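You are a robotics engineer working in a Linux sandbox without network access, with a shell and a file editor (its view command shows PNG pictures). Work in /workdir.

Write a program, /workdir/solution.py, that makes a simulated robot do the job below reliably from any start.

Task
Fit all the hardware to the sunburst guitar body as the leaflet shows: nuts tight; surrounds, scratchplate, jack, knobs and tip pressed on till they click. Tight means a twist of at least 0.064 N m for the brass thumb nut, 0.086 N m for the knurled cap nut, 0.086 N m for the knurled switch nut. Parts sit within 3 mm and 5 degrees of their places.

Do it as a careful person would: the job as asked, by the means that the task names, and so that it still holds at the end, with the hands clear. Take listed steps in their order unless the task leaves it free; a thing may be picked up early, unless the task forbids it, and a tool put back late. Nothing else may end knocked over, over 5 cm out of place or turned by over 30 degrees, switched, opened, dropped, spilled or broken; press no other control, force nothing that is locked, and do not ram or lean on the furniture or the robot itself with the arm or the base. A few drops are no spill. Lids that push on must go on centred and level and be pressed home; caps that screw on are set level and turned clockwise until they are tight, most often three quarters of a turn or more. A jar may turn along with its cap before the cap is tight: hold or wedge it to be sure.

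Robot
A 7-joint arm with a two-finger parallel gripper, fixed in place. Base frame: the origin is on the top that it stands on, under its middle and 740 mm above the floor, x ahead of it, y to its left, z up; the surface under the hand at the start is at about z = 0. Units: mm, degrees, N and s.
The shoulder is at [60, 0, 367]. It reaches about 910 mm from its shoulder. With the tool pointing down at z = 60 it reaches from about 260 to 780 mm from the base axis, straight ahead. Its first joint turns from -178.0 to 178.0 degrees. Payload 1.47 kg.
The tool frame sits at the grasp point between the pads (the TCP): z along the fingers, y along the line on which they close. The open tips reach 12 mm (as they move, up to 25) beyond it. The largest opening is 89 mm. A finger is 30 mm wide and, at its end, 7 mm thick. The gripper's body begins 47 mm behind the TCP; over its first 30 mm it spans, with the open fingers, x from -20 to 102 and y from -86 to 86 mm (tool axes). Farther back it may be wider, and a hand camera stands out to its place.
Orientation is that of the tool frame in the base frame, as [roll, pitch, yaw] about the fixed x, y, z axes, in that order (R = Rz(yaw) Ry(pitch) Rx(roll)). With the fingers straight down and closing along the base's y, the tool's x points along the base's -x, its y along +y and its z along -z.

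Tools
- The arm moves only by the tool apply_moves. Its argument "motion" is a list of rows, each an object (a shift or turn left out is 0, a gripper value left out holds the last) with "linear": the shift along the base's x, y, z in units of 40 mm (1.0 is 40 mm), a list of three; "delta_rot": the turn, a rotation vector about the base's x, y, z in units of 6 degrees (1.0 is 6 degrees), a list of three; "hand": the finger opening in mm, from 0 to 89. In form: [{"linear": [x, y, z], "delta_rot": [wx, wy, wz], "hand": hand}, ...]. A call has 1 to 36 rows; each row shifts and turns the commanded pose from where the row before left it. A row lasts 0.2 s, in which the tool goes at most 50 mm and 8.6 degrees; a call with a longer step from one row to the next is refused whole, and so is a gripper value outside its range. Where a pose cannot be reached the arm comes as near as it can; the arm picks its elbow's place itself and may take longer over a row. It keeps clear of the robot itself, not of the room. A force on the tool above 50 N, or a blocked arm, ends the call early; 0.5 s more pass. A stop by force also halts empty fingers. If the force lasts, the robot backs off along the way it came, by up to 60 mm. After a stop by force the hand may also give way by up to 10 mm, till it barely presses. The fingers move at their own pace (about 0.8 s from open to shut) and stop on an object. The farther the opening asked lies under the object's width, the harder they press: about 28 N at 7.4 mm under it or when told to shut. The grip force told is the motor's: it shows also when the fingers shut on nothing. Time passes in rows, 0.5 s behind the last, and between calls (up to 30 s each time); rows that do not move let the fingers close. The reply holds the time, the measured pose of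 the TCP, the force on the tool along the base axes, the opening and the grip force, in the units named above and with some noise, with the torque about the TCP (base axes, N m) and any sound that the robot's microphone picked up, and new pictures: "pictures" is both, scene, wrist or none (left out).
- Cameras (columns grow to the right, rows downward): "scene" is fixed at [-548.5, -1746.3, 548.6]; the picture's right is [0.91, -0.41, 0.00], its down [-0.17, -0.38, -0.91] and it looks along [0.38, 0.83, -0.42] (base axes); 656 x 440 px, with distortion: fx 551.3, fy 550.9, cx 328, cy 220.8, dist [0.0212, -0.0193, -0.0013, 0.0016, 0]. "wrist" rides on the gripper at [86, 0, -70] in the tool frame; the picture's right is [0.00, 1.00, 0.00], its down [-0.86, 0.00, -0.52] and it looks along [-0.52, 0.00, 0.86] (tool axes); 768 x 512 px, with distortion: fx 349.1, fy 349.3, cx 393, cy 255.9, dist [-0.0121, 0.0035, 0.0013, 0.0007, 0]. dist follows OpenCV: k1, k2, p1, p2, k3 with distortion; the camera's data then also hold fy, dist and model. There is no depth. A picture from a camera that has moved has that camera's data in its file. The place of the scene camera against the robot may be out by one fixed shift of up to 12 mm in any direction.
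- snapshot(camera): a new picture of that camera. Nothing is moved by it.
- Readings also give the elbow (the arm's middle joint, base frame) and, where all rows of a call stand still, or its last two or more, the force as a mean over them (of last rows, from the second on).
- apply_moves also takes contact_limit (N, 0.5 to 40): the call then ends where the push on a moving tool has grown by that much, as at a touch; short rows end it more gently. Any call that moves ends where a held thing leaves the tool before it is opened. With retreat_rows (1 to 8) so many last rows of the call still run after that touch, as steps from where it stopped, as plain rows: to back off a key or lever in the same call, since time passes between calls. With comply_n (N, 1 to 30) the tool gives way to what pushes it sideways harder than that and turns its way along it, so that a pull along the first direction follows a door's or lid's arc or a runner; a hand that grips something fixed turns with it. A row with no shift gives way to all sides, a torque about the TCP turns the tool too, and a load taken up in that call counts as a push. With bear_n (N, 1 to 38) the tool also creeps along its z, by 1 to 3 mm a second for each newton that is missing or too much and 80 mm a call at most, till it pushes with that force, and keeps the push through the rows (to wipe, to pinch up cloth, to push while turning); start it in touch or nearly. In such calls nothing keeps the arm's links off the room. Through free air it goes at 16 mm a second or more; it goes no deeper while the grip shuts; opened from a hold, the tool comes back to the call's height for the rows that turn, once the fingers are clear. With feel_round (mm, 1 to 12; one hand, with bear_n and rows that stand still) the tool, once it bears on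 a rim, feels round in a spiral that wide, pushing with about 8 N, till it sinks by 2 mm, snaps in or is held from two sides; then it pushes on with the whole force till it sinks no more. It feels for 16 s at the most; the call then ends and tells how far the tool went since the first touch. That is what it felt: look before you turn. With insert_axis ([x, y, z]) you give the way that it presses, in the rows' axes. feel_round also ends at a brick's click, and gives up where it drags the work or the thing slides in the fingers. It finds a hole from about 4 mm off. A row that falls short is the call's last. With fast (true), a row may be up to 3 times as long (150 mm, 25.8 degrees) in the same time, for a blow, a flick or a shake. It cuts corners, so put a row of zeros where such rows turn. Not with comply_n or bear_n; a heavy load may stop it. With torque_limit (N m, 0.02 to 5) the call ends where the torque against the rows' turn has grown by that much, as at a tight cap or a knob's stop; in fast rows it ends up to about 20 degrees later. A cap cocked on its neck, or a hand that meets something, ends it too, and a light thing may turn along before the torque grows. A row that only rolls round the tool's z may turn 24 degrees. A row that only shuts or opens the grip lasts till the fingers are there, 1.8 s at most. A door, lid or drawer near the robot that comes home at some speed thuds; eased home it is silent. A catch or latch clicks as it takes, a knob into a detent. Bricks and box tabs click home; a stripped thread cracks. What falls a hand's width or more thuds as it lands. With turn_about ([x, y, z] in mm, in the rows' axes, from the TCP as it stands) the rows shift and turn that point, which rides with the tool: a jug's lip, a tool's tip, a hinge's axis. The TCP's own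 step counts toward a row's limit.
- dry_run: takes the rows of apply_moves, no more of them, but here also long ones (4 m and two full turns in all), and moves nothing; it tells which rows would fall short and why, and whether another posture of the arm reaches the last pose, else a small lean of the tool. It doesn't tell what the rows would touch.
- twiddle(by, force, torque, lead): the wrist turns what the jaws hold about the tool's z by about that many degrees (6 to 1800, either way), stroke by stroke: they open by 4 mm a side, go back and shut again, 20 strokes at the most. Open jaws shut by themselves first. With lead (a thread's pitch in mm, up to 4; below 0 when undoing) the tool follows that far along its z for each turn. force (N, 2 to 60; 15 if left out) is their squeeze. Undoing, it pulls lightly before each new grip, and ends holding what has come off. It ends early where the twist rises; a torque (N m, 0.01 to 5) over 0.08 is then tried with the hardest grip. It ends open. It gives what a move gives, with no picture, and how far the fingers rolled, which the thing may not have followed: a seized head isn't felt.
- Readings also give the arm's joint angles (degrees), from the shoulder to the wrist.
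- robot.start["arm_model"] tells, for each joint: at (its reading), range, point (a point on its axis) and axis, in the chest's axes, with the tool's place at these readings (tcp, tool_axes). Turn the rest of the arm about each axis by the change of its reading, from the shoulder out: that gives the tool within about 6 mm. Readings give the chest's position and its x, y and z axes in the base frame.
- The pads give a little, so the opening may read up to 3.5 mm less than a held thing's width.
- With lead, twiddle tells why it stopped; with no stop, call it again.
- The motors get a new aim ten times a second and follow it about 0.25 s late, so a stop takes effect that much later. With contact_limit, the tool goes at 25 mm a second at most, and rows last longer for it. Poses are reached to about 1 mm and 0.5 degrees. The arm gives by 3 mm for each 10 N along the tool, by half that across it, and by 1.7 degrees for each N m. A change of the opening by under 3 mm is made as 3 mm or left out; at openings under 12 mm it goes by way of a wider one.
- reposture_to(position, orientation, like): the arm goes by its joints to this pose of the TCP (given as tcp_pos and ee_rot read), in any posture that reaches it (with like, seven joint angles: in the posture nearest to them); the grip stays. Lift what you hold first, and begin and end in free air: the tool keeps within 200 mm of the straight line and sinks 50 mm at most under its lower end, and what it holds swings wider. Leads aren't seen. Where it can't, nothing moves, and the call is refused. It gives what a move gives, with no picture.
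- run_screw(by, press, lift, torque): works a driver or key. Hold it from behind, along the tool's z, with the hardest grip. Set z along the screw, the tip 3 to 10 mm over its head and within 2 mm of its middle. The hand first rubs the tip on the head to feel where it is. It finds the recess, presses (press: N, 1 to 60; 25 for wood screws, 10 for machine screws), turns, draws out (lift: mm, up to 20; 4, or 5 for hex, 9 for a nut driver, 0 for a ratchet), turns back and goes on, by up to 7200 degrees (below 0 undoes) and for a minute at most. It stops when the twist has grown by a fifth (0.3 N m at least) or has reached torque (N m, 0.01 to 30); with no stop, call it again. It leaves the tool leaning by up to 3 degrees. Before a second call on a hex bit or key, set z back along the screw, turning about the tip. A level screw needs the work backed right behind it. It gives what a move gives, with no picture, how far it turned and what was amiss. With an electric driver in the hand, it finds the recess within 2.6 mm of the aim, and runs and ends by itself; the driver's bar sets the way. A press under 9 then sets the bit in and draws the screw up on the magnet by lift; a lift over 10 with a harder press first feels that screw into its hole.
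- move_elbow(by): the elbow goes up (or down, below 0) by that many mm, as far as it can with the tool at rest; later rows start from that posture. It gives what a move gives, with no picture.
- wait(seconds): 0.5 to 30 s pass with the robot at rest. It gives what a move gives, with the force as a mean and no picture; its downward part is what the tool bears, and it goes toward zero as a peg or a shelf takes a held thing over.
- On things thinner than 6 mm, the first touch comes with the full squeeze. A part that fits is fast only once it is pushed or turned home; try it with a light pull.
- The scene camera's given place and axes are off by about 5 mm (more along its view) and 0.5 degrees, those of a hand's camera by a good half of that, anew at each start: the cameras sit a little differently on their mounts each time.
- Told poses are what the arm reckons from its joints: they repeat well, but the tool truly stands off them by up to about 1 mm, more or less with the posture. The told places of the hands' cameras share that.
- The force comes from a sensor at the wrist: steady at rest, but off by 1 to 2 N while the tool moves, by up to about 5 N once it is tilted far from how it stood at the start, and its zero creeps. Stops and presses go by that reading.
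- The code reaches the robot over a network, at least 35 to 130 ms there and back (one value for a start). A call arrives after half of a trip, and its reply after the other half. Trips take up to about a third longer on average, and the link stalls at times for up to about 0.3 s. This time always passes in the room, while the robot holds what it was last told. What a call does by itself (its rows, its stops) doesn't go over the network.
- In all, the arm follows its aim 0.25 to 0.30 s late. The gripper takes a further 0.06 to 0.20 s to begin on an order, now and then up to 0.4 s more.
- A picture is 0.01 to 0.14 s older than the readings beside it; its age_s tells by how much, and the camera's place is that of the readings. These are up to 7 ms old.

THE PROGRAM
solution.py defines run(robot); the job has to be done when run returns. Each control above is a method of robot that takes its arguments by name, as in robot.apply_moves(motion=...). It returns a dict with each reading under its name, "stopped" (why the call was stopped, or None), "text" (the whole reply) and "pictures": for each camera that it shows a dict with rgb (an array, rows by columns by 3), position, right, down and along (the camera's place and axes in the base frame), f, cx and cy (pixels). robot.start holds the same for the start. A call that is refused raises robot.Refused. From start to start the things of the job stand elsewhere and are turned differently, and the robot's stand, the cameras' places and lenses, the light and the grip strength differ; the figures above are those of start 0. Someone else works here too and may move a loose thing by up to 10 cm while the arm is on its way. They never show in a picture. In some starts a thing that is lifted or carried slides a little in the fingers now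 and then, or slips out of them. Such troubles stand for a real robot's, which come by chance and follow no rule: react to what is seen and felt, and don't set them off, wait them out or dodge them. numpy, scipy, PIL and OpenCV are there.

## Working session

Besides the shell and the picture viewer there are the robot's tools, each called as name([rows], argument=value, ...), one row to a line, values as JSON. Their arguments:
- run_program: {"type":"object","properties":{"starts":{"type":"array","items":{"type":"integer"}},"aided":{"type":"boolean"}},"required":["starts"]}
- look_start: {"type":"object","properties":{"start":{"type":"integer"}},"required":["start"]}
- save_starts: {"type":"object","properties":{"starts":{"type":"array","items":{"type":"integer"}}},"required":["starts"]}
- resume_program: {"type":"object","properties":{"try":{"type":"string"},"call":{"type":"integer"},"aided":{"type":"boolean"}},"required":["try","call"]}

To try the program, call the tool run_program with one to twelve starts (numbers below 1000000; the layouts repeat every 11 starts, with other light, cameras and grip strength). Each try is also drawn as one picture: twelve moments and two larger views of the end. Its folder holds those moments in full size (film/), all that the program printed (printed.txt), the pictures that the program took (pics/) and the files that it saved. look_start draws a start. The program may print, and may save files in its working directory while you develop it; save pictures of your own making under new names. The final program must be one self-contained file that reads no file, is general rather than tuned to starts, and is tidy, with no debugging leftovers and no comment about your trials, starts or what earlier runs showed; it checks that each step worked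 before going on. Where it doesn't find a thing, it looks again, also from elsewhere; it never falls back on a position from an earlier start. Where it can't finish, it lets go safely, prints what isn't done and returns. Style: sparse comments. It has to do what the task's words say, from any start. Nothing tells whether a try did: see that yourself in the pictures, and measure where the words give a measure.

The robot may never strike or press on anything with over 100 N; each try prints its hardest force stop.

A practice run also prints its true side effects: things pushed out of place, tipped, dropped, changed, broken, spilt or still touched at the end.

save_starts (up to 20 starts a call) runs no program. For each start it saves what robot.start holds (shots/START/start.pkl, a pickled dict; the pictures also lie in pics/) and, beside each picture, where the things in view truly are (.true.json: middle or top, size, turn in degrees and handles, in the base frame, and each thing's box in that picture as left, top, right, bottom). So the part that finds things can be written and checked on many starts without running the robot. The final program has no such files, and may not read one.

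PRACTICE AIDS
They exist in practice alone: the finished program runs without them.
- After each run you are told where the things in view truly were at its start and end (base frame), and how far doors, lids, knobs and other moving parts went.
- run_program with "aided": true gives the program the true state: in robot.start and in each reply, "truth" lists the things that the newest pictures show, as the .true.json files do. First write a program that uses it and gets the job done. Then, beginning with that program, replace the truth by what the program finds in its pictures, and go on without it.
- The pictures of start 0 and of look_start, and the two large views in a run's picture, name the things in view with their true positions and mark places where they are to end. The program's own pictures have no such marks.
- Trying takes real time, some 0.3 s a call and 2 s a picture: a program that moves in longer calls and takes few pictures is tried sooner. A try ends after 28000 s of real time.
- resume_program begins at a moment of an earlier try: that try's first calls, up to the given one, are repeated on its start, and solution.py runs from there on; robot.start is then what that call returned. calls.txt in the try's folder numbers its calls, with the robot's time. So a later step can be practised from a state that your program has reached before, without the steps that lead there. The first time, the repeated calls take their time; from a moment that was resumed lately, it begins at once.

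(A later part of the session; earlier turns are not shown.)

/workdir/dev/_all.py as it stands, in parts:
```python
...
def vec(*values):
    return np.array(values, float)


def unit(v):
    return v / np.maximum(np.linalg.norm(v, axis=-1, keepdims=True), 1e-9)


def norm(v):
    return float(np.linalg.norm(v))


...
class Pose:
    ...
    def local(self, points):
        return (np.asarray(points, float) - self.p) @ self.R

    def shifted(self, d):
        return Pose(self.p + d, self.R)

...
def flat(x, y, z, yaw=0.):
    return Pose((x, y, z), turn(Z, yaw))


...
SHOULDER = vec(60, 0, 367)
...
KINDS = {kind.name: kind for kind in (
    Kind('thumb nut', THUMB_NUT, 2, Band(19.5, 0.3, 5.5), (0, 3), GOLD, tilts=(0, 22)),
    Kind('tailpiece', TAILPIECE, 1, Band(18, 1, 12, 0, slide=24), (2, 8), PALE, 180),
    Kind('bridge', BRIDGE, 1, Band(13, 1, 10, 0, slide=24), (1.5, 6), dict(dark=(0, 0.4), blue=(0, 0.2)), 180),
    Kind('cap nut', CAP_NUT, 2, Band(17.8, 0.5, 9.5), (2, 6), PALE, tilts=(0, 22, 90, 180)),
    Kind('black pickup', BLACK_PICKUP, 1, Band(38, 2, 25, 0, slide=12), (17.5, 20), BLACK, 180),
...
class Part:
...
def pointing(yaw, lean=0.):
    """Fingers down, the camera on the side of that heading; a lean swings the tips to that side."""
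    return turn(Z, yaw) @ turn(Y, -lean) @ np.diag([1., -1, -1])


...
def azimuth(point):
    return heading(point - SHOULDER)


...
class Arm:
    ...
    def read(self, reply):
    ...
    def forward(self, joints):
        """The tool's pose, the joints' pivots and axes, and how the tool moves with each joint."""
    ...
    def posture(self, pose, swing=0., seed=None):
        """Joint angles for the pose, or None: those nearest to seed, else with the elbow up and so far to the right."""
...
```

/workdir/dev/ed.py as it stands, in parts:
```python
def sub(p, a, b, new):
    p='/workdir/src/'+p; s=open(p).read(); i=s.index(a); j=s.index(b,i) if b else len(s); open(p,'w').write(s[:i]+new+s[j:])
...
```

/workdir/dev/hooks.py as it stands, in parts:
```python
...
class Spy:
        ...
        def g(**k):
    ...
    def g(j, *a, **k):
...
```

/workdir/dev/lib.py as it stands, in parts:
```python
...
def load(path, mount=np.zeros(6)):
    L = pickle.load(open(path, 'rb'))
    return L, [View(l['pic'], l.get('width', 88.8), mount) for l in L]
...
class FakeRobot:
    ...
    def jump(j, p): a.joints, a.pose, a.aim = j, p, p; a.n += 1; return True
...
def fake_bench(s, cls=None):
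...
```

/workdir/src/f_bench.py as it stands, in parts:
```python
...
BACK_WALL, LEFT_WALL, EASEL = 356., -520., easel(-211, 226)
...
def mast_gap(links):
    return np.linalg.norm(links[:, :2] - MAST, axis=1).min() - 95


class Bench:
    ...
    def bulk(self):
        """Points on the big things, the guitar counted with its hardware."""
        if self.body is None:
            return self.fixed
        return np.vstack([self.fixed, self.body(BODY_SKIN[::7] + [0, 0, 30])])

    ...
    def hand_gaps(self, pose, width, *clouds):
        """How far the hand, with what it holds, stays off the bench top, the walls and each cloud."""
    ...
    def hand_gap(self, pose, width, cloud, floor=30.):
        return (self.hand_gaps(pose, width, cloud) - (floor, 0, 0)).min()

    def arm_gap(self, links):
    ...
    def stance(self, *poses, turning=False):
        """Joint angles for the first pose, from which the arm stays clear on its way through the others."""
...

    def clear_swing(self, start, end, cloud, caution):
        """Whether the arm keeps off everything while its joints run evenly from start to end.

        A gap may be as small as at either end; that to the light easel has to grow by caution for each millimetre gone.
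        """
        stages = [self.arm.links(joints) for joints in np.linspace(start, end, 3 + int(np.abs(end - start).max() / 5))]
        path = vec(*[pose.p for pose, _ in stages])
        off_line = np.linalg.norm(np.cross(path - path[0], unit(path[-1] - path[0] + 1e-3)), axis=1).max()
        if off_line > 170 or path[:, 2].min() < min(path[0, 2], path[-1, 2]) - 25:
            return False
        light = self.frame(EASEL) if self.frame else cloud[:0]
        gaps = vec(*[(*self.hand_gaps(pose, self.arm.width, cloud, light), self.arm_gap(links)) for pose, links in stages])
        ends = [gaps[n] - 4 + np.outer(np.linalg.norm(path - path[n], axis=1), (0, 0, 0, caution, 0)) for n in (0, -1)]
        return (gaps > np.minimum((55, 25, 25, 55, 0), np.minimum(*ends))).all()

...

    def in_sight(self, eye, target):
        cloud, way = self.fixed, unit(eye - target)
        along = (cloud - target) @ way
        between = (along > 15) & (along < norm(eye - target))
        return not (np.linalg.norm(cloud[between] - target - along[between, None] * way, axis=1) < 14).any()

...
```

```bash
cd /workdir; cat src/c_models.py; cat dev/t_travel.py dev/t_bar.py dev/hooks.py dev/x10.py dev/sh.sh dev/ed.py
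```

```text
# ---------------------------------------------------------------- the guitar body
# Its frame: the origin lies on the top face amid the bridge pickup's cavity, x points to the neck.

TOP = 45.
BODY = vec((-191, 0), (-178, 70), (-157, 107), (-130, 130), (-97, 144), (-56, 145), (-23, 134), (11, 114), (38, 100),
           (61, 96), (95, 104), (128, 113), (155, 115), (186, 110), (204, 99), (208, 83), (202, 70), (179, 50),
           (173, 36), (179, 26), (179, -27), (159, -31), (145, -44), (155, -56), (176, -68), (179, -78), (169, -95),
           (145, -107), (125, -109), (91, -102), (54, -94), (28, -100), (-6, -120), (-43, -139), (-80, -145),
           (-117, -137), (-151, -115), (-174, -81), (-188, -41))[::-1]
PICKUPS, BATTERY, JACK, SWITCH = ((0, 0), (90, 0)), (78, -69), (-158, -52), (148, 78)
POSTS, STUDS = ((-44, 37), (-44, -37)), ((-90, 41), (-90, -41))
VOLUMES, TONES = ((-88, -80), (-38, -88)), ((-122, -112), (-68, -122))
PLATE_HOLES = ((34, -60), (128, -58), (118, -90))
CAVITIES = [box(39.1, 71.1, *xy) for xy in PICKUPS] + [box(50.1, 28.3, *BATTERY)]
HOLES = [circle(6.45, *JACK)] + [circle(2.35, *xy) for xy in PLATE_HOLES]
OPENINGS = Shape([], lines=[(0, outline) for outline in CAVITIES + HOLES])
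POST = Shape([(0, 3, circle(5.5)), (3, 22, circle(2))], cone=(22, 24, 2, 1.2), spacing=1)
STUD = Shape([(0, 3, circle(7)), (3, 21, circle(4))], cone=(21, 24, 4, 2.8), spacing=1)
SHAFT = Shape([(3, 13.5, circle(3))], cone=(13.5, 15.4, 3, 2), spacing=1)
TOGGLE = Shape([(0, 9, circle(6)), (9, 11, circle(5)), (11, 24, circle(1.7))], spacing=1)
FIXTURES = [(shape, flat(*xy, 0)) for shape, places in ((POST, POSTS), (STUD, STUDS), (SHAFT, VOLUMES + TONES), (TOGGLE, [SWITCH]))
            for xy in places]
FIXTURES += [(Shape([], lines=[(0, outline - outline.mean(0))]), flat(*outline.mean(0), 0)) for outline in CAVITIES + HOLES]


# ---------------------------------------------------------------- the hardware
# Each part's frame has its origin amid the underside and z up, as the part sits on the guitar.

def dots(z, r, places):
    return [(z, circle(r, *xy)) for xy in places]


POLES = list(itertools.product((-9.5, 9.5), np.arange(-2.5, 3) * 10.1))
PLATE_CENTRE = vec(80, -74)
PLATE_PEGS = vec(*PLATE_HOLES) - PLATE_CENTRE
PLATE_OUTLINE = vec((-55.6, 23.4), (-54.2, 4.5), (-52.3, 1.4), (-30, -13.7), (25, -23), (46.5, -24.8), (49.7, -23.5),
                    (51.8, -20.4), (58, 3.7), (56.4, 22.7), (54, 25), (-54, 25))
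THUMB_NUT = Shape([(0, 5.8, circle(9.7))], [(0, 5.8, circle(2.4))], spacing=1.2)
CAP_NUT = Shape([(0, 9.8, circle(8.9))], [(0, 9, circle(4.4))], cone=(9.8, 11.8, 8.9, 7.6), spacing=1.2)
SWITCH_NUT = Shape([(0, 7.6, circle(9.6))], [(0, 7.6, circle(6.4))], spacing=1.2)
WASHER = Shape([(0, 2.4, circle(15.8))], [(0, 2.4, circle(6.6))], spacing=1.5)
KNOB = Shape([(0, 14.2, circle(12.3))], [(0, 11, circle(3.4))], dots(15, 7, [(0, 0)]), spacing=1.5)
TIP = Shape([(0, 14, circle(5.8))], [(0, 11, circle(2))], cone=(14, 17, 5.8, 3.6), spacing=1)
JACK_CUP = Shape([(0, 14.5, circle(6)), (14.5, 16.7, circle(12.7)), (16.7, 20, circle(6.2)), (20, 22, circle(4.5))],
                 [(10, 22, circle(2.9))], spacing=1.2)
BRIDGE = Shape([(0, 10.5, box(12.6, 89.6, r=5))], [(0, 10.5, circle(2.1, 0, y)) for y in (-37, 37)], [(10.5, box(8, 63))])
TAILPIECE = Shape([(0, 13, box(18, 102, r=7))], [(0, 13, circle(4.3, 0, y)) for y in (-41, 41)])
NICKEL_PICKUP = Shape([(0, 24.6, box(37.2, 69.2))], lines=dots(25.4, 2.6, POLES))
BLACK_PICKUP = Shape([(0, 1.5, box(38, 70))] + [(1.5, 25.3, box(18.6, 70, x, r=9.2)) for x in (-9.5, 9.5)],
                     lines=dots(25.8, 2.6, POLES))
SURROUND = Shape([(0, 8, box(46, 90, r=3))], [(0, 8, box(39, 71))], dots(8, 2, [(0, -40.5), (0, 40.5)]))
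BATTERY_BLOCK = Shape([(0, 17, box(45, 26, -1.5))], lines=[(17, box(12.5, 26, 14.75))])
SCRATCHPLATE = Shape([(0, 10, circle(2, *xy)) for xy in PLATE_PEGS] + [(10, 12.5, PLATE_OUTLINE)], lines=dots(12.7, 2.5, PLATE_PEGS))

PEGS = zip(itertools.product((-52, 0, 52), (78, 26, -26, -78)), (5, 8.6, 6.5, 6, 0, 6, 6, 5, 6, 8.6, 6.5, 5),
           (1.4, 5.5, 3.5, 2.6, 0, 2.6, 2.6, 1.6, 2.6, 5.5, 3.5, 1.6))
TRAY = Shape([(0, 10, box(153, 204.5)), (10, 24, circle(9.5, 0, 78))]
             + [solid for xy, collar, pin in PEGS if pin for solid in ((10, 17, circle(collar, *xy)), (17, 21, circle(pin, *xy)))],
             [(10, 24, circle(7, 0, 78))])


class Band:
    """Where the pads can hold a part: an upright line from z0 to z1, amid faces that lie across the heading."""

    def __init__(self, width, z0, z1, across=None, at=(0, 0), slide=0):
        self.width, self.line = width, level(np.tile(at, (20, 1)), 0) + Z * np.linspace(z0, z1, 20)[:, None]
        self.sides = range(0, 360, 15) if across is None else (across - 90, across + 90)
        self.slide = slide


class Kind:
    """A sort of part. It looks the same after a turn by period (0: round), and may lie at these tilts.

    In a plain grip the fingertips reach down to a height between the two given as tips.
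    The tints bound the shares of the colour cues.
    """

    def __init__(self, name, shape, count, band, tips, tints, period=0, tilts=(0,)):
        self.name, self.shape, self.count, self.band, self.tips = name, shape, count, band, tips
        self.tints, self.period, self.tilts = tints, period, tilts
        foot = shape.points[shape.points[:, 2] == 0]
        self.topple = math.degrees(math.atan2(np.abs(foot[:, :2]).max(0).min(), shape.bulk[:, 2].mean()))


PALE = dict(warm=(0, 0.2), dark=(0, 0.3), blue=(0, 0.2))
BLACK = dict(warm=(0, 0.15), dark=(0.35, 1))
GOLD = dict(warm=(0.35, 1), red=(0, 0.3))
KINDS = {kind.name: kind for kind in (
    Kind('thumb nut', THUMB_NUT, 2, Band(19.5, 0.3, 5.5), (0, 3), GOLD, tilts=(0, 22)),
    Kind('tailpiece', TAILPIECE, 1, Band(18, 1, 12, 0, slide=24), (2, 8), PALE, 180),
    Kind('bridge', BRIDGE, 1, Band(13, 1, 10, 0, slide=24), (1.5, 6), dict(dark=(0, 0.4), blue=(0, 0.2)), 180),
    Kind('cap nut', CAP_NUT, 2, Band(17.8, 0.5, 9.5), (2, 6), PALE, tilts=(0, 22, 90, 180)),
    Kind('black pickup', BLACK_PICKUP, 1, Band(38, 2, 25, 0, slide=12), (17.5, 20), BLACK, 180),
    Kind('nickel pickup', NICKEL_PICKUP, 1, Band(38, 2, 24, 0, slide=12), (17.5, 20), PALE, 180),
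    Kind('surround', SURROUND, 2, Band(46, 0.5, 7.5, 0, slide=20), (1.5, 4), PALE, 180),
    Kind('jack', JACK_CUP, 1, Band(25.4, 14.5, 16.7), (10.5, 12.5), PALE, tilts=(0, 22, 70)),
    Kind('battery', BATTERY_BLOCK, 1, Band(26, 1, 16, 90, slide=8), (11, 13), dict(blue=(0.2, 1)), 360),
    Kind('scratchplate', SCRATCHPLATE, 1, Band(40.4, 10, 12.5, 90, (-35, 4.8), 3), (7, 9), PALE, 360),
    Kind('washer', WASHER, 1, Band(31.6, 0.2, 2.4), (-1.5, 1), BLACK, tilts=(0, 22)),
    Kind('switch nut', SWITCH_NUT, 1, Band(19.3, 0.3, 7.4), (1.5, 4.5), PALE, tilts=(0, 22)),
    Kind('gold knob', KNOB, 2, Band(24.6, 0.5, 14), (4, 9), GOLD, tilts=(0, 22, 90, 180)),
    Kind('black knob', KNOB, 2, Band(24.6, 0.5, 14), (4, 9), BLACK, tilts=(0, 22, 90, 180)),
    Kind('tip', TIP, 1, Band(11.6, 0.5, 14), (5, 9), dict(warm=(0.4, 1), red=(0.4, 1)), tilts=(0, 90, 180)))}


class Seat:
    """A part's place on the guitar. It meets its seat at the height entry, and is carried down to the height drop.

    It is then screwed on by a thread (pitch, torque), or pressed home at one of some spots with the fingers so far open.
    """

    def __init__(self, name, xy, z, entry, drop=0., thread=None, spots=(), opening=0, clicks=True):
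        self.kind, self.place, self.entry, self.drop = KINDS[name], flat(*xy, z), entry, drop
        self.thread, self.opening, self.clicks = thread, opening, clicks and bool(spots)
        self.spots = [self.place([*spot, self.kind.shape.high[2]]) for spot in spots]
        self.sweep = 75 if thread else 30 if spots and not self.kind.period else 0


MIDDLE = [(0, 0)]
SEATS = ([Seat('thumb nut', xy, 3, 21, 4, thread=(0.7, 0.1)) for xy in POSTS]
         + [Seat('tailpiece', (-90, 0), 3, 21), Seat('bridge', (-44, 0), 9, 15)]
         + [Seat('cap nut', xy, 16, 8, 6, thread=(1, 0.125)) for xy in STUDS]
         + [Seat('black pickup', PICKUPS[0], -16, 16), Seat('nickel pickup', PICKUPS[1], -16, 16)]
         + [Seat('surround', xy, 0, 10, spots=MIDDLE, opening=75) for xy in PICKUPS]
         + [Seat('jack', JACK, -13.3, 13.3, 4, spots=MIDDLE),
            Seat('battery', BATTERY, -16, 16, 6.5, spots=((0, 0), (8, 0), (-8, 0)), clicks=False),
            Seat('scratchplate', PLATE_CENTRE, -6.5, 6.5, 1, spots=((13, 5), (-22, 9), (38, 5))),
            Seat('washer', SWITCH, 0, 11, 3), Seat('switch nut', SWITCH, 2.4, 8.6, 5, thread=(1, 0.125))]
         + [Seat('gold knob', xy, 3.3, 12, spots=MIDDLE) for xy in VOLUMES]
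         + [Seat('black knob', xy, 3.3, 12, spots=MIDDLE) for xy in TONES]
         + [Seat('tip', SWITCH, 14, 10, spots=MIDDLE)])
exec(open('/workdir/dev/t_plan.py').read().split('for s in map')[0])
for s in map(int,sys.argv[1:]):
    b=fake_bench(s,Job); a=b.arm; o=[]; t00=time.time(); a.width=89
    a.hand=lambda w:setattr(a,'width',max(w,18))
    class V_:
        def __init__(s): s.pose=a.pose@View.NOMINAL
    a.look=V_
    b.sight=lambda *a:0; b.spot_guitar=lambda:0
    def go(w,what=''):
        if not b.travel(w.top,w.joints): pickle.dump((a.joints,w.joints,a.width,b.held and (b.held.kind.name,b.held.pose.p,b.held.pose.R),b.body.p,what),open(f'/tmp/bar{s}_{len(o)}.pkl','wb')); o.append(f'BARRED {what}'); a.jump(w.joints,w.top)
        elif abs(w.joints[2])>20: o.append(f'{what}~{w.joints[2]:.0f}')
    b.go=go
    def desc(w,g): a.move(g); return 0
    b.descend=desc; a.haul=lambda s:a.move(a.pose.shifted(s))
    def shift(*parts):
        for m in parts:
            r=b.plan_shift(m)
            if r: break
        else: o.append(f'NONE {parts[0].kind.name} {b.frame.local(parts[0].centre).round()}'); raise Setback
        a.hand(r[0].opening); go(r[1],'S'+m.kind.name); tt=m.pose.tilt; l=facing((m.pose@r[0].tool).R)[1]
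        w=b.way_to_spot(m,r[0].tool.inv(),r[0].lean); b.held=Part(m.kind,r[0].tool.inv()); go(w,'spot'); b.held=None
        fake_lay(b,m,r[0]); o.append(f"{m.kind.name} t{tt:.0f} {f'sk{r[0].skew} ' if r[0].skew else ''}{l:.0f}>{r[0].lean:.0f}")
    b.shift=shift
    n=len(b.survey()) if os.environ.get('SV') else 0; b.travel(viewpoint(b.body.p,300,azimuth(b.body.p),20))
    for seat in SEATS[:int(os.environ.get('N',20))]:
      try:
        d=b.dragged; b.make_room(seat)
        if d!=b.dragged: o.append(f'DRAG {seat.kind.name} {b.dragged:.0f}')
        part=[p for p in b.loose if p.kind is seat.kind][0]
        for k in range(4):
            a.hand(89); n=len(b.look_round(part.centre,165,(-60,0,60)))
            if n<3: o.append(f'{part.kind.name} views {n}')
            riders=b.riders(part); on=None
            for g,w in itertools.islice(() if riders else b.picks(part,True),12):
                on=b.way_to_seat(seat,g.tool)
                if on: break
            if on: break
            shift(*riders or [part]+b.neighbours(part))
        else: o.append(f'NOWAY {part.kind.name}'); raise Setback
        a.hand(g.opening); go(w,part.kind.name); b.held=Part(part.kind,g.tool.inv()); go(on,'seat '+part.kind.name); b.held=None
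        for sp in seat.spots:
            w=b.way_to_press(b.body(sp),seat.opening)
            if not w: o.append(f'NOPRESS {part.kind.name}')
            else: a.hand(seat.opening); go(w,'press')
      except Setback as e: o.append(str(e))
      b.loose=[p for p in b.loose if p not in [p for p in b.loose if p.kind is seat.kind][:1]]; b.fitted.append(seat)
    print(s,f'{time.time()-t00:.0f}s',' | '.join(o),flush=True)
exec(open('/workdir/dev/lib.py').read())
for f in sorted(glob.glob('/tmp/bar*.pkl')):
    s=int(f[8:].split('_')[0]); b=fake_bench(s,Job); a=b.arm
    q0,q1,a.width,h,b.body.p,what=pickle.load(open(f,'rb')); b.held=h and Part(KINDS[h[0]],Pose(*h[1:])); a.joints=q0; a.pose=a.forward(q0)[0]; g=a.forward(q1)[0]
    t=time.time(); r=next(b.routes(g,q1),None)
    print(s,what,q0.round(),q1.round(),b.frame.local(a.pose.p).round(),b.frame.local(g.p).round(),'OK' if r else 'no',f'{time.time()-t:.1f}s')
    if r: continue
    for q,p in ((q0,a.pose),(q1,g)):
        P=flat(*SHOULDER[:2],0,np.clip(azimuth(p.p),-110,95))@Pose((390,0,260),pointing(0)); qh=a.posture(P)
        st=[a.links(j) for j in np.linspace(q,qh,7)]; path=vec(*[x[0].p for x in st])
        if b.clear_swing(q,qh,b.bulk(),.1): continue
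        print('   off',np.linalg.norm(np.cross(path-path[0],unit(path[-1]-path[0])),axis=1).max().round(),'z',path[:,2].round())
        print('  ',vec(*[(*b.hand_gaps(x,a.width,b.bulk(),b.frame(EASEL)),b.arm_gap(l)) for x,l in st]).round().T[1:].tolist())

# ---- development hooks
import pickle, time, traceback, sys, os, functools
np.set_printoptions(suppress=True, precision=1, linewidth=190)
LOG = []; TAG = ['']; JOB = [None]; CALLS = [0]
_out = open('out.txt', 'w'); _raw = open('raw.txt', 'w')
def say(*a):
    print(*a, file=_out, flush=True); print('##', *a, file=_raw, flush=True)
_look = Arm.look
def look(self):
    v = _look(self); j = JOB[0]
    pic = dict(self.reply['pictures']['wrist'])
    LOG.append(dict(tag=TAG[0], pic=pic, width=self.width, q=self.joints, p=self.pose.p, R=self.pose.R, truth=self.reply.get('truth'), mount=self.mount.copy(), time=self.reply['time'],
                    body=j and j.body and (j.body.p, j.body.R), held=j and j.held and (j.held.kind.name, j.held.pose.p, j.held.pose.R), n=j and len(j.fitted)))
    v.index = len(LOG) - 1
    pic['rgb'] = cv2.imencode('.png', pic['rgb'])[1]
    return v
Arm.look = look
def save(): pickle.dump(LOG, open('log.pkl', 'wb'))
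class Spy:
    def __init__(s, r): s.r, s.start, s.Refused = r, r.start, r.Refused
    def __getattr__(s, n):
        f = getattr(s.r, n)
        def g(**k):
            CALLS[0] += n != 'dry_run'
            try: r = f(**k)
            except s.Refused as e: print(CALLS[0], n, 'REFUSED', e, file=_raw); raise
            m = k.get('motion', []); o = {a: b for a, b in k.items() if a not in ('motion', 'like', 'orientation', 'position')}
            d = sum((np.array(x.get('linear', [0, 0, 0])) * 40 for x in m), np.zeros(3))
            t = ' ; '.join(l for l in r['text'].split('\n') if not re.match(r'(time|tcp_pos|ee_rot|wrist_force|moment|width|grasp_force|joint angles|elbow|chest|mean force|truth|picture|New pic|joints allow)', l))
            t = t.replace('the force on the tool changed by as much as was asked', 'CONTACT'); t = re.sub('; the commanded pose now lies[^;]*', '', t)
            if 'tcp_pos' in r:
                b = JOB[0] and JOB[0].body; p = b.local(r['tcp_pos']) if b else vec(*r['tcp_pos'])
                print(CALLS[0], f"t{r['time']:.0f}", n[:5], len(m), d if d.any() else '', m[0].get('hand', '') if m else '', o or '', '->', p, vec(*r['ee_rot']), 'F', vec(*r['wrist_force']), 'Mz', r['moment'][2], 'w', r['width'], t[:300], np.round(r['joint angles']).astype(int) if n != 'apply_moves' else '', file=_raw, flush=True)
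            else: print(CALLS[0], n, t[:200], file=_raw, flush=True)
            return r
        return g
def state(j):
    P = lambda p: p and (p.p, p.R)
    return dict(mount=j.arm.mount, frame=P(j.frame), body=P(j.body), tray=j.tray and P(j.tray.pose), white=j.white, n=len(j.fitted), extra={k: v for k, v in vars(j).items() if isinstance(v, (int, float))},
                loose=[(p.kind.name, P(p.pose), p.merit, p.score) for p in j.loose], time=j.arm.reply['time'])
def restore(j, s):
    j.arm.mount = s['mount']; j.settle(Pose(*s['frame']).shifted(Z * TOP)); j.body = Pose(*s['body']); j.white = s['white']; vars(j).update(s['extra'])
    j.tray = Part(None, Pose(*s['tray']), TRAY); j.fitted = SEATS[:s['n']]
    for n, p, m, sc in s['loose']:
        j.loose.append(Part(KINDS[n], Pose(*p))); j.loose[-1].merit, j.loose[-1].score = m, sc
CK = []
def checkpoint(j):
    CK.append(state(j)); pickle.dump(CK, open('ck.pkl', 'wb')); say(f'CK n={len(j.fitted)} t={CK[-1]["time"]} call={CALLS[0]} real={time.time() - T0:.0f} cpu={time.process_time():.0f}')
def resume(j, robot):
    import glob
    for f in sorted(glob.glob('/workdir/runs/*/ck.pkl'))[::-1]:
        for s in pickle.load(open(f, 'rb')):
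            if abs(s['time'] - robot.start['time']) < 0.06: restore(j, s); say('resumed', f, s['n']); return True
    raise RuntimeError('no checkpoint at %s' % robot.start['time'])
TN={'brass thumb nut':'thumb nut','knurled cap nut':'cap nut','knurled switch nut':'switch nut','black switch washer':'washer','gold volume knob':'gold knob','black tone knob':'black knob','amber switch tip':'tip','round jack cup':'jack','guitar bridge':'bridge','guitar tailpiece':'tailpiece','nickel humbucker':'nickel pickup','black humbucker':'black pickup','cream pickup surround':'surround','blue block battery':'battery','cream scratchplate':'scratchplate'}
def tr(j, kind, c):
    T = [t for t in (LOG[-1]['truth'] or []) if TN.get(t['name']) == kind.name] if LOG else []
    if not T: return ''
    t = min(T, key=lambda t: norm(vec(*t['centre']) - c))
    return f"[true-est {(vec(*t['centre']) - c) @ j.body.R} t{t.get('tilt')}]"
def spy(cls, name, after):
    f = getattr(cls, name)
    @functools.wraps(f)
    def g(j, *a, **k):
        old = TAG[0]; TAG[0] = name
        try: r = f(j, *a, **k)
        except (Setback, GiveUp) as e:
            if not hasattr(e, 'said'): e.said = 1; say(f'  !! {name} t{j.arm.reply["time"]:.0f} v{len(LOG)-1}:', e)
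            raise
        finally: TAG[0] = old
        m = after(j, r, *a, **k)
        if m: say(f'  {name}', m)
        return r
    setattr(cls, name, g)
spy(Scout, 'inspect', lambda j, r, p: f'v{len(LOG)-1} {p.kind.name} ' + (f'{j.frame.local(r.centre)} t{r.pose.tilt:.0f} s{r.score:.2f} {tr(j, r.kind, r.centre)}' if r else 'GONE'))
spy(Scout, 'take_stock', lambda j, r, *a: f'{len(j.loose)} missing {[k.name for k in j.missing()]}')
spy(Scout, 'look_about', lambda j, r, p, h: f'v{len(LOG)-1} {j.frame.local(p)} missing {[k.name for k in j.missing()]}')
spy(Scout, 'spot_guitar', lambda j, r: f'{j.frame.local(j.body.p)} {wrap(j.body.yaw - j.frame.yaw):.1f}')
spy(Handler, 'take', lambda j, r, p, g, w: f'{p.kind.name} lean {facing(w.goal.R)[1]:.0f}>{g.lean:.0f} roll {wrap(facing(w.goal.R)[0]-azimuth(w.goal.p)):.0f} bite {g.bite:.1f} w{j.arm.width} miss {j.held.pose.p - g.tool.inv().p}')
spy(Handler, 'lay', lambda j, r, l: f'{j.frame.local(j.loose[-1].centre)} t{j.loose[-1].pose.tilt:.0f}')
spy(Fitter, 'aim', lambda j, r, s, sp: f'v{len(LOG)-1} held {j.held.pose.p} t{(j.arm.pose @ j.held.pose).tilt:.1f} s{j.held.score:.2f} {tr(j, s.kind, j.arm.pose(j.held.centre))} body {j.frame.local(j.body.p)[:2]} {wrap(j.body.yaw - j.frame.yaw):.2f} s{j.sighted:.2f}')
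spy(Fitter, 'insert', lambda j, r, s, w: f'off {(j.arm.pose.p - r.p) @ j.body.R} F{j.arm.force} clicks {j.arm.clicks}')
spy(Fitter, 'screw', lambda j, r, s, h: f'{r} off {(j.arm.pose.p - h.p) @ j.body.R}')
spy(Fitter, 'press', lambda j, r, s, *a: f'clicks {j.arm.clicks} stages {STAGES}')
STAGES = []
_touch = Arm.touch
def touch(a, g, f=4., st=2.):
    r = _touch(a, g, f, st)
    if TAG[0] != 'press': STAGES.clear()
    else: STAGES.append((round(float(f)), round(float(a.pose.p[2] - TOP - reach(a.width)), 1), a.clicks))
    return r
Arm.touch = touch
spy(Fitter, 'regrip', lambda j, r, s, w, h, z: f'{z:.1f}')
spy(Fitter, 'gap', lambda j, r, s: f'v{len(LOG)-1} {r and round(r, 1)} {tr(j, s.kind, (j.body @ s.place)(s.kind.shape.centre))}')
spy(Job, 'drag', lambda j, r, d: f'{d:.0f} {r} dragged {j.dragged:.1f}')
spy(Job, 'make_room', lambda *a: '')
spy(Fitter, 'mount', lambda *a: '')
spy(Fitter, 'start_thread', lambda j, r: f'{r}')
spy(Handler, 'leave', lambda *a: '')
def guarded(f):
    def run(robot):
        t = time.time()
        if 'arm_model' not in robot.start:
            robot.start['arm_model'] = pickle.load(open('/workdir/shots/0/start.pkl', 'rb'))['arm_model']
        try: f(Spy(robot))
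        except Exception: say(traceback.format_exc()); print('CRASH', traceback.format_exc()[-200:])
        say('real time', round(time.time() - t)); save()
    return run

_fit_next = Job.fit_next
def fit_next(j):
    say('==', SEATS[len(j.fitted)].kind.name); _fit_next(j); checkpoint(j)
Job.fit_next = fit_next
_look2 = Arm.look
MAXT = [3700]; T0 = time.time()
def look2(a):
    if a.reply['time'] > MAXT[0]: raise RuntimeError('dev time limit')
    return _look2(a)
Arm.look = look2
_init = Job.__init__
def init(j, arm): _init(j, arm); JOB[0] = j
Job.__init__ = init
_work = Job.work
def work(j):
    if j.arm.robot.start['time'] > 5:
        resume(j, j.arm.robot); j.find_guitar = lambda: 0; j.take_stock = lambda *a: vars(j).pop('take_stock')
    _work(j)
Job.work = work
_stock = Scout.take_stock
def stock(j, *a):
    _stock(j, *a)
    if not CK and not j.fitted: checkpoint(j)
Scout.take_stock = stock
_print = print
run = guarded(run)
show(){ awk -v a="$2" -v b="$3" '$0~a{f=1} f{print} f&&$0~b{exit}' runs/$1/raw.txt | sed "s/'contact_limit': /cl/; s/np.float64//; s/ apply / /; s/\[ */[/g; s/  */ /g" | cut -c1-${4:-200}; }
summ(){ for s in "${@:2}"; do echo "--- $s"; grep '!!\|GONE\|^CK\|real time\|Error' runs/$1_start$s/out.txt | cut -c1-150 | awk '/^CK/{last=$0; next} {if(last){print last; last=""} print}' | head -${N:-16}; done; }
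def sub(p, a, b, new):
    p='/workdir/src/'+p; s=open(p).read(); i=s.index(a); j=s.index(b,i) if b else len(s); open(p,'w').write(s[:i]+new+s[j:])
def rep(p, a, b):
    p='/workdir/src/'+p; s=open(p).read(); assert a in s, a; open(p,'w').write(s.replace(a,b))
```

```bash
cd /workdir; cat dev/lib.py; sed -n 1,110p src/a_geom.py
```

```text
import glob, pickle, json, time, os
_src = ''.join(open(f).read() for f in sorted(glob.glob('/workdir/src/*.py')))
_src=_src.replace('self.spacing, solids = spacing, list(solids)','self.solids=solids; self.spacing, solids = spacing, list(solids); self._h=hollows; self._l=list(lines)+([(cone[1],circle(cone[3]))] if cone else [])')
open('/workdir/dev/_all.py','w').write(_src)
exec(compile(_src, '/workdir/dev/_all.py', 'exec'))
def load(path, mount=np.zeros(6)):
    L = pickle.load(open(path, 'rb'))
    return L, [View(l['pic'], l.get('width', 88.8), mount) for l in L]
def vw(l):
    pic=dict(l['pic'])
    if pic['rgb'].ndim<3: pic['rgb']=cv2.imdecode(pic['rgb'],1)
    v=View(pic,l['width'],l['mount']); v.l=l; v.arm=Pose(l['p'],l['R']); v.body=l.get('body') and Pose(*l['body']); return v
def rlog(r): return pickle.load(open(glob.glob(f'/workdir/runs/{r}*/log.pkl')[0],'rb'))
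def crop(view, centre, half_mm, size=300, items=(), label=''):
    uv = view.project(centre); k = size / 2 / (half_mm * view.scale(centre))
    M = np.array([[k, 0, size / 2 - k * uv[0]], [0, k, size / 2 - k * uv[1]]])
    im = cv2.warpAffine(view.rgb[:, :, ::-1].copy(), M, (size, size), flags=cv2.INTER_CUBIC)
    for it in items:
        _, px, _, _ = view.outline(it[0], it[1])
        for p in px @ M[:, :2].T + M[:, 2]:
            cv2.circle(im, (int(p[0] * 16), int(p[1] * 16)), 12, it[2] if len(it) > 2 else (0, 255, 0), -1, cv2.LINE_AA, 4)
    if label: cv2.putText(im, label, (3, 14), 0, .45, (0, 255, 255), 1, cv2.LINE_AA)
    return im
def sheet(ims, cols, name='t'):
    ims = list(ims)
    while len(ims) % cols: ims.append(ims[0] * 0)
    cv2.imwrite(f'/workdir/pics/{name}.jpg', np.vstack([np.hstack(ims[i:i + cols]) for i in range(0, len(ims), cols)]), [1, 90])
np.set_printoptions(suppress=True, precision=2, linewidth=170)
def loadG(path):
    L, V = load(path); m, p, R = L[0]['G']
    for v in V: v.calibrate(m)
    return L, V, Pose(p, R)
def mosaic(V, G, ur, vr, z, cell, grid=100):
    P = plane(G, ur, vr, z - TOP, cell); best = np.zeros(P.shape[:2]); im = np.zeros(P.shape, 'u1')
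    for v in V:
        px = v.project(P); d = v.pose.p - P; w = np.minimum(v.clearance(px) / 10, 1) * (d[..., 2] / np.linalg.norm(d, axis=-1)) ** 2 / d[..., 2]
        m = w > best; im[m] = v.sample(px, v.rgb)[m]; best[m] = w[m]
    im = im[::-1, :, ::-1].copy()
    for u in range(math.ceil(ur[0] / grid) * grid, ur[1], grid):
        for w in range(math.ceil(vr[0] / grid) * grid, vr[1], grid):
            c = (int((u - ur[0]) / cell), int((vr[1] - w) / cell)); cv2.circle(im, c, 1, (0, 255, 0), -1)
            if w < vr[0] + grid: cv2.putText(im, str(u), c, 0, .4, (0, 255, 0))
            if u < ur[0] + grid: cv2.putText(im, str(w), c, 0, .4, (0, 255, 0))
    return im
exec(open('/workdir/dev/common.py').read())
def rims(shape, pose, views, span=3):
    "per rim: outward offset and height offset suggested by the pictures"
    hol = [(z, o) for z0, z1, o in shape._h for z in (z0, z1)]
    for kind, z, o in [('s', z, o) for z0, z1, o in shape.solids for z in (z0, z1)] + [('h',) + h for h in hol] + [('l',) + l for l in shape._l]:
        p, t = resample(o, 1.); p = np.c_[p, np.full(len(p), z)]; n = np.c_[t[:, 1], -t[:, 0], 0 * t[:, 0]]; t = np.c_[t, 0 * t[:, 0]]
        A, b, w = [], [], []
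        for v in views:
            way = unit(pose.local(v.pose.p) - p); seen = ~shape.holds(p[:, None] + way[:, None] * shape.MARCH[:, None]).any(1)
            px = v.project(pose(p)); seen &= v.clearance(px) > 2
            if seen.sum() < 3: continue
            nn = unit(v.project(pose(p + .1 * t)) - px)[:, ::-1] * [1, -1]
            off, wo = v.match(px[seen], nn[seen], span)
            A.append(np.c_[((v.project(pose(p + n)) - px) * nn).sum(1), ((v.project(pose(p + Z)) - px) * nn).sum(1)][seen]); b.append(off); w.append(wo)
        if not A: continue
        A, b, w = np.vstack(A), np.concatenate(b), np.concatenate(w); x = np.zeros(2)
        for _ in range(6):
            ww = w / (1 + ((b - A @ x) / .7) ** 2); x = np.linalg.solve(A.T @ (A * ww[:, None]) + np.eye(2), A.T @ (ww * b))
        print(f'   {kind} z={z} size={np.ptp(o,axis=0)} c={o.mean(0)} n={len(b)} worth={ww.mean():.2f} dr={x[0]:.2f} dz={x[1]:.2f}')
class FakeRobot:
    class Refused(Exception): pass
    def __init__(s, n=0):
        s.start = pickle.load(open(f'/workdir/shots/{n}/start.pkl', 'rb'))
def fake_arm(n=0):
    a = Arm(FakeRobot(n)); a.n = 0
    def jump(j, p): a.joints, a.pose, a.aim = j, p, p; a.n += 1; return True
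    def move(*p, **k): a.joints = a.posture(p[-1], seed=a.joints); a.pose = a.aim = p[-1]; return True
    a.jump, a.move, a.look = jump, move, lambda: (a.pose, a.joints, a.n)
    return a
TT = pickle.load(open('/workdir/dev/truth.pkl', 'rb'))
def survey(s):
    L, V, G = loadG(f'/workdir/runs/020_start{s}/log.pkl'); f = f'/workdir/dev/cal{s}.pkl'
    if not os.path.exists(f):
        m, G, _ = calibrate(V[2:8], G, np.zeros(6)); pickle.dump((m, G.p, G.R), open(f, 'wb'))
    m, p, R = pickle.load(open(f, 'rb'))
    for v in V: v.calibrate(m)
    return V[2:], Pose(p, R)
def best_views(V, c, n=3, margin=12):
    return sorted([v for v in V if v.clearance(v.project(c)) > margin], key=lambda v: norm(v.pose.p - c))[:n]
TN={'brass thumb nut':'thumb nut','knurled cap nut':'cap nut','knurled switch nut':'switch nut','black switch washer':'washer','gold volume knob':'gold knob','black tone knob':'black knob','amber switch tip':'tip','round jack cup':'jack','guitar bridge':'bridge','guitar tailpiece':'tailpiece','nickel humbucker':'nickel pickup','black humbucker':'black pickup','cream pickup surround':'surround','blue block battery':'battery','cream scratchplate':'scratchplate'}
def truth_parts(s):
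    T=[dict(t,kind=TN[t['name']]) for t in TT[s%11] if t['name'] in TN]
    if s%11==2: T.append(dict(kind='jack',centre=[274.5,-9,11],tilt=0,yaw=0))
    return T
def fake_bench(s, cls=None):
    V,G=survey(s); a=fake_arm(s); b=(cls or Planner)(a); b.settle(G)
    F,tp,tR,white=pickle.load(open(f'/workdir/dev/found{s}.pkl','rb')); b.white=white; b.tray=Part(None,flat(*tp[:2],0,Pose(tp,tR).yaw),TRAY)
    b.loose=[Part(KINDS[n],Pose(p,R)) for n,p,R,m in F]
    for p in b.loose:
        if not p.kind.period:
            t=p.pose.tilt; t=0 if t<7 else 180 if t>173 else t; p.pose.R=turn(Z,heading(p.pose.axis))@turn(Y,t)
        b.ground(p)
    return b
def rl(r, s): return pickle.load(open(f'/workdir/runs/{r}_start{s}/log.pkl','rb'))
"""Fits the hardware to the sunburst guitar body, in the leaflet's order."""
import contextlib
import functools
import heapq
import itertools
import math
import re

import cv2
import numpy as np
from scipy import ndimage
from scipy.optimize import least_squares
from scipy.spatial import cKDTree
from scipy.spatial.transform import Rotation

X, Y, Z = np.eye(3)


class GiveUp(Exception):
    """The job can't be finished."""


class Setback(Exception):
    """One attempt at a step has failed."""


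class OutOfReach(Setback):
    """The robot is in its own way at a part's place."""


# ---------------------------------------------------------------- geometry

def vec(*values):
    return np.array(values, float)


def unit(v):
    return v / np.maximum(np.linalg.norm(v, axis=-1, keepdims=True), 1e-9)


def norm(v):
    return float(np.linalg.norm(v))


def turn(axis, degrees):
    return cv2.Rodrigues(unit(np.asarray(axis, float)) * math.radians(degrees))[0]


def rotvec(R):
    return Rotation.from_matrix(R).as_rotvec(degrees=True)


def from_rotvec(degrees):
    return cv2.Rodrigues(np.radians(np.asarray(degrees, float)))[0]


def wrap(degrees, period=360):
    return (degrees + period / 2) % period - period / 2


def heading(v):
    return math.degrees(math.atan2(v[1], v[0]))


def angle(a, b):
    return math.degrees(math.atan2(norm(np.cross(a, b)), np.dot(a, b)))


def swing(a, b):
    """The least rotation that takes direction a to direction b."""
    axis = np.cross(a, b)
    if norm(axis) < 1e-9:
        axis = np.cross(a, X if abs(a[0]) < 0.9 else Y)
    return turn(axis, angle(a, b))


class Pose:
    def __init__(self, p=(0, 0, 0), R=np.eye(3)):
        self.p, self.R = np.array(p, float), np.array(R, float)

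    def __matmul__(self, other):
        return Pose(self(other.p), self.R @ other.R)

    def __call__(self, points):
        return np.asarray(points, float) @ self.R.T + self.p

    def inv(self):
        return Pose(-self.p @ self.R, self.R.T)

    def local(self, points):
        return (np.asarray(points, float) - self.p) @ self.R

    def shifted(self, d):
        return Pose(self.p + d, self.R)

    def nudged(self, step):
        return Pose(self.p + step[:3], from_rotvec(step[3:]) @ self.R)

    @property
    def axis(self):
        return self.R[:, 2]

    @property
    def yaw(self):
        return heading(self.R[:, 0])

    @property
    def tilt(self):
        return angle(self.axis, Z)
```

```bash
cd /workdir; cat > /tmp/e1.py <<'EOF'
exec(open('/workdir/dev/ed.py').read())
sub('f_bench.py', '    def clear_swing', '    def in_sight', '''    def swing_check(self):
        """A test of whether the arm keeps off everything while its joints run evenly from one posture to another.

        A gap may be as small as at either end; that to the light easel has to grow with the way gone.
        """
        arm, cloud = self.arm, self.bulk()
        light = self.frame(EASEL) if self.frame else cloud[:0]

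        @functools.cache
        def stage(joints):
            pose, links = arm.links(vec(*joints))
            return pose.p, vec(*self.hand_gaps(pose, arm.width, cloud, light), self.arm_gap(links))

        def clear(start, end):
            ends, count = [stage(tuple(start)), stage(tuple(end))], 2 + int(np.abs(end - start).max() / 5)
            (a, _), (b, _) = ends
            for n in sorted(range(1, count), key=lambda n: (-(n & -n), n)):
                point, gaps = stage(tuple(start + (end - start) * n / count))
                least = np.minimum(*[there - 4 + vec(0, 0, 0, 0.2, 0) * norm(point - p) for p, there in ends])
                if (norm(np.cross(point - a, unit(b - a + 1e-3))) > 170 or point[2] < min(a[2], b[2]) - 35
                        or (gaps < np.minimum((55, 25, 25, 55, 0), least)).any()):
                    return False
            return True

        return clear

    def waypoints(self, *ends):
        """Stops in free air between two (joints, pose): drawn back from either, and on a ring round the robot."""
        arm, stops = self.arm, []
        here, there = (azimuth(pose.p) for _, pose in ends)

        def ring(share, z):
            return flat(*SHOULDER[:2], 0, np.clip(here + (there - here) * share, -110, 95)) @ Pose((390, 0, z), pointing(0))

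        for share, (joints, pose) in enumerate(ends):
            inward, off_wall = unit(ring(share, 300).p - pose.p), -self.frame.R @ Y if self.frame else -X
            for step in (70 * Z, 160 * Z, 130 * inward, 110 * off_wall + 70 * Z):
                stops.append((arm.posture(pose.shifted(step), seed=joints), pose.shifted(step)))
            plain = arm.posture(pose.shifted(160 * Z))
            if plain is not None and abs(plain[2] - joints[2]) > 30:
                stops.append((arm.posture(pose.shifted(160 * Z), seed=(plain + joints) / 2), pose.shifted(160 * Z)))
        stops += [(arm.posture(pose), pose) for pose in itertools.starmap(ring, itertools.product((0, 0.5, 1), (220, 380)))]
        cloud = self.bulk()
        return [(joints, pose) for joints, pose in stops if joints is not None and joints[3] < 176
                and self.hand_gap(pose, arm.width, cloud) > 25 and self.arm_gap(arm.links(joints)[1]) > -12]

    def route(self, goal, joints, refused):
        """The shortest clear chain of (joints, pose) from here to the goal, without the refused legs; or None."""
        clear, stops = self.swing_check(), [(joints, goal), (self.arm.joints, self.arm.pose)]

        def length(a, b):
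            return np.abs(stops[a][0] - stops[b][0]).max() + 60 * (a != b)

        queue, reached = [(0., 0., (1, 0))], {0}
        while queue:
            _, gone, chain = heapq.heappop(queue)
            start, end = stops[chain[0]][0], stops[chain[1]][0]
            if chain[0] not in reached and not any(np.abs(leg - (start, end)).max() < 6 for leg in refused) and clear(start, end):
                if chain[0] == 1:
                    return [stops[n] for n in chain[1:]]
                reached.add(chain[0])
            elif len(stops) == 2:
                stops += self.waypoints(*stops[::-1])
                chain, gone = (0,), 0.
                if len(stops) == 2:
                    break
            else:
                continue
            for n in set(range(len(stops))) - reached:
                far = gone + length(n, chain[0])
                heapq.heappush(queue, (far + length(n, 1), far, (n,) + chain))
        return None

    def travel(self, goal, joints=None):
        """Goes through free air to the goal. From beside the mast it first goes back the way that it came."""
        arm = self.arm
        joints = self.stance(goal) if joints is None else joints
        if joints is None:
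            return False
        while self.trail and mast_gap(arm.links(arm.joints)[1]) < 30:
            stop = self.trail.pop()
            if self.hand_gap(stop[1], arm.width, self.bulk()) > 15 and self.swing_check()(arm.joints, stop[0]):
                arm.jump(*stop)
        self.trail, refused, stalls = [], [], arm.stalls
        while len(refused) < 6 and arm.stalls == stalls:
            stops = self.route(goal, joints, refused)
            if not stops:
                break
            for stop in stops:
                here = arm.joints, arm.pose
                if not arm.jump(*stop):
                    refused.append(vec(here[0], stop[0]))
                    break
                self.trail.append(here)
            else:
                return True
        return False

''')
EOF
python3 /tmp/e1.py; cat > dev/t_bar.py <<'EOF'
exec(open('/workdir/dev/lib.py').read())
for f in sorted(glob.glob('/tmp/bar*.pkl')):
    s=int(f[8:].split('_')[0]); b=fake_bench(s,Job); a=b.arm
    q0,q1,a.width,h,b.body.p,what=pickle.load(open(f,'rb')); b.held=h and Part(KINDS[h[0]],Pose(*h[1:])); a.joints=q0; a.pose=a.forward(q0)[0]; g=a.forward(q1)[0]
    t=time.time(); r=b.route(g,q1,[])
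    print(s,what,q0.round().astype(int),q1.round().astype(int),b.frame.local(a.pose.p).round(),b.frame.local(g.p).round(),len(r) if r else 'no',f'{time.time()-t:.1f}s')
    if r: continue
    W=b.waypoints((q0,a.pose),(q1,g)); c=b.swing_check()
    for q,p in ((q0,a.pose),(q1,g)):
        print('   end',b.hand_gaps(p,a.width,b.bulk(),b.frame(EASEL)).round(),round(b.arm_gap(a.links(q)[1])),[int(c(q,w[0])) for w in W])
    print('  ',[b.frame.local(w[1].p).round().astype(int).tolist() for w in W])
EOF
export OMP_NUM_THREADS=1; python3 dev/t_bar.py; cat dev/t_plan.py | head -30
```

```text
0 seat thumb nut [-62   7   0 160   0  14  28] [-77  28 100 162 -53  36  41] [ 399. -123.   91.] [-44. -37. 133.] no 0.1s
   end [ 65. 415. 123.  99.] 114 [1, 1, 1, 1, 0, 0, 0, 0, 1, 1, 1, 1, 1, 1, 1]
   end [107. 277.  32.  99.] 103 [0, 0, 0, 0, 1, 1, 1, 1, 0, 0, 0, 0, 0, 0, 0]
   [[399, -123, 161], [399, -123, 251], [436, -103, 214], [399, -233, 161], [-44, -37, 203], [-44, -37, 293], [-82, 18, 244], [-44, -147, 203], [-44, -37, 293], [462, -89, 220], [462, -89, 380], [210, 104, 220], [210, 104, 380], [-101, 46, 220], [-101, 46, 380]]
10 seat black knob [ 10  20   0 140   0  20  -5] [ 28  28  80 149 -49  37  29] [451.  99.  84.] [-122. -112.  132.] no 0.1s
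   end [ 55. 141.  94.  99.] 145 [1, 1, 1, 1, 0, 0, 0, 1, 1, 0, 0, 0, 0]
   end [103. 285.  28.  99.] 52 [0, 0, 0, 0, 1, 1, 1, 0, 0, 0, 0, 0, 0]
   [[451, 99, 154], [451, 99, 244], [441, 86, 213], [451, -11, 154], [-122, -112, 202], [-122, -112, 292], [-101, -37, 236], [435, 77, 220], [435, 77, 380], [98, 131, 220], [98, 131, 380], [-88, 8, 220], [-88, 8, 380]]
10 seat black knob [ 32  23   0 133   0  23   2] [  6  28  96 159 -52  36  44] [310. 194.  84.] [ -68. -122.  132.] no 0.1s
   end [55. 49. 27. 27.] 100 [1, 1, 1, 1, 0, 0, 0, 1, 1, 0, 0, 0, 0]
   end [103. 336.  28.  99.] 30 [0, 0, 0, 0, 1, 1, 1, 0, 0, 0, 0, 0, 0]
   [[310, 194, 154], [310, 194, 244], [302, 161, 210], [310, 84, 154], [-68, -122, 202], [-68, -122, 292], [-80, -43, 234], [297, 138, 220], [297, 138, 380], [34, 105, 220], [34, 105, 380], [-88, 8, 220], [-88, 8, 380]]
10 bridge [ 25  32  12 129  58  -2 -71] [ 31  31   0 113   0  37 118] [340. 254.  71.] [339. 280. 116.] 3 0.2s
10 spot [ 50  39  89 141 -48  62  22] [-23   1 -42 165 -32  17 -57] [-135. -258.  166.] [ 472. -346.   96.] no 0.2s
   end [125. 247.  31.  99.] -17 [1, 0, 0, 0, 0, 0, 0, 0, 0, 0, 0]
   end [ 55. 564.  65.  99.] 88 [0, 1, 1, 1, 1, 0, 0, 1, 1, 1, 1]
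   [[-115, -143, 224], [472, -346, 166], [472, -346, 256], [529, -368, 211], [472, -456, 166], [-88, 8, 220], [-88, 8, 380], [276, 142, 220], [276, 142, 380], [574, -386, 220], [574, -386, 380]]
8 Sblack knob [ 19  26  11 127  71  13  74] [  19   43    1  106   89   54 -143] [300. 212. 115.] [270. 307. 119.] no 0.1s
   end [ 87. 112.  43.  43.] 146 [1, 0, 1, 1, 0, 0, 0, 0, 0, 0, 0, 0]
   end [94.  9. 11. 11.] 80 [0, 0, 0, 0, 0, 0, 0, 0, 0, 0, 0, 0]
   [[300, 212, 185], [300, 212, 275], [279, 139, 221], [300, 102, 185], [252, 209, 202], [270, 197, 189], [264, 84, 220], [264, 84, 380], [247, 88, 220], [247, 88, 380], [230, 92, 220], [230, 92, 380]]
8 spot [  21   31    8  116  114   24 -142] [  13   49   -2   94   53   69 -143] [298. 293. 145.] [324. 226.  85.] 2 0.1s
9 seat thumb nut [-43   6   0 165   0   9   2] [-21  28 100 162 -53  36  37] [ 450. -230.   81.] [-44. -37. 133.] no 0.1s
   end [ 55. 522.  81.  99.] 86 [1, 1, 1, 1, 0, 0, 0, 0, 1, 1, 1, 1, 0, 0]
   end [107. 282.  32.  99.] 104 [0, 0, 0, 0, 1, 1, 1, 0, 0, 0, 0, 0, 0, 0]
   [[450, -230, 151], [450, -230, 241], [505, -228, 199], [450, -340, 151], [-44, -37, 203], [-44, -37, 293], [-91, 10, 244], [-44, -37, 293], [552, -226, 220], [552, -226, 380], [303, 122, 220], [303, 122, 380], [-115, 33, 220], [-115, 33, 380]]
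exec(open('/workdir/dev/lib.py').read())
import sys
cv2.setNumThreads(1)
def fake_lay(b,part,grip):
    w=b.way_to_spot(part,grip.tool.inv(),grip.lean); P=w.goal@grip.tool.inv()
    t=P.tilt; t=0 if t<45 else 90 if t<135 else 180
    c=P(part.shape.centre); R=turn(Z,P.yaw) if part.kind.period else turn(Z,heading(P.axis))@turn(Y,t)
    part.pose=Pose(c-R@part.shape.centre,R); part.pose=part.pose.shifted(-Z*part.foot)
    return b.frame.local(part.centre)[:2].round()
for s in map(int,sys.argv[1:]):
    b=fake_bench(s); o=[]; t00=time.time()
    for seat in SEATS:
        part=[p for p in b.loose if p.kind is seat.kind][0]
        for k in range(4):
            t0=time.time(); riders=b.riders(part)
            r=None if riders else next(b.picks(part,True),None)
            if r:
                if r[0].cost>-2 or len(r[1].poses)>2: o.append(f'{seat.kind.name} c{r[0].cost:.1f} b{r[0].bite:.1f} n{len(r[1].poses)}')
                break
            for m in riders or [part]+b.neighbours(part):
                r=b.plan_shift(m)
                if r: break
            if not r: o.append(f'{seat.kind.name} NONE {b.frame.local(part.centre).round()}'); break
            tt=m.pose.tilt; l=facing((m.pose@r[0].tool).R)[1]; sk=f'sk{r[0].skew} ' if r[0].skew else ''
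            o.append(f"{'' if m is part else '['+seat.kind.name+'] '}{m.kind.name} t{tt:.0f} {sk}{l:.0f}>{r[0].lean:.0f} c{r[0].cost:.0f} b{r[0].bite:.1f} {fake_lay(b,m,r[0]).size*''} {time.time()-t0:.0f}s")
        b.loose.remove(part); b.fitted.append(seat)
    print(s,f'{time.time()-t00:.0f}s',' | '.join(o),flush=True)
```

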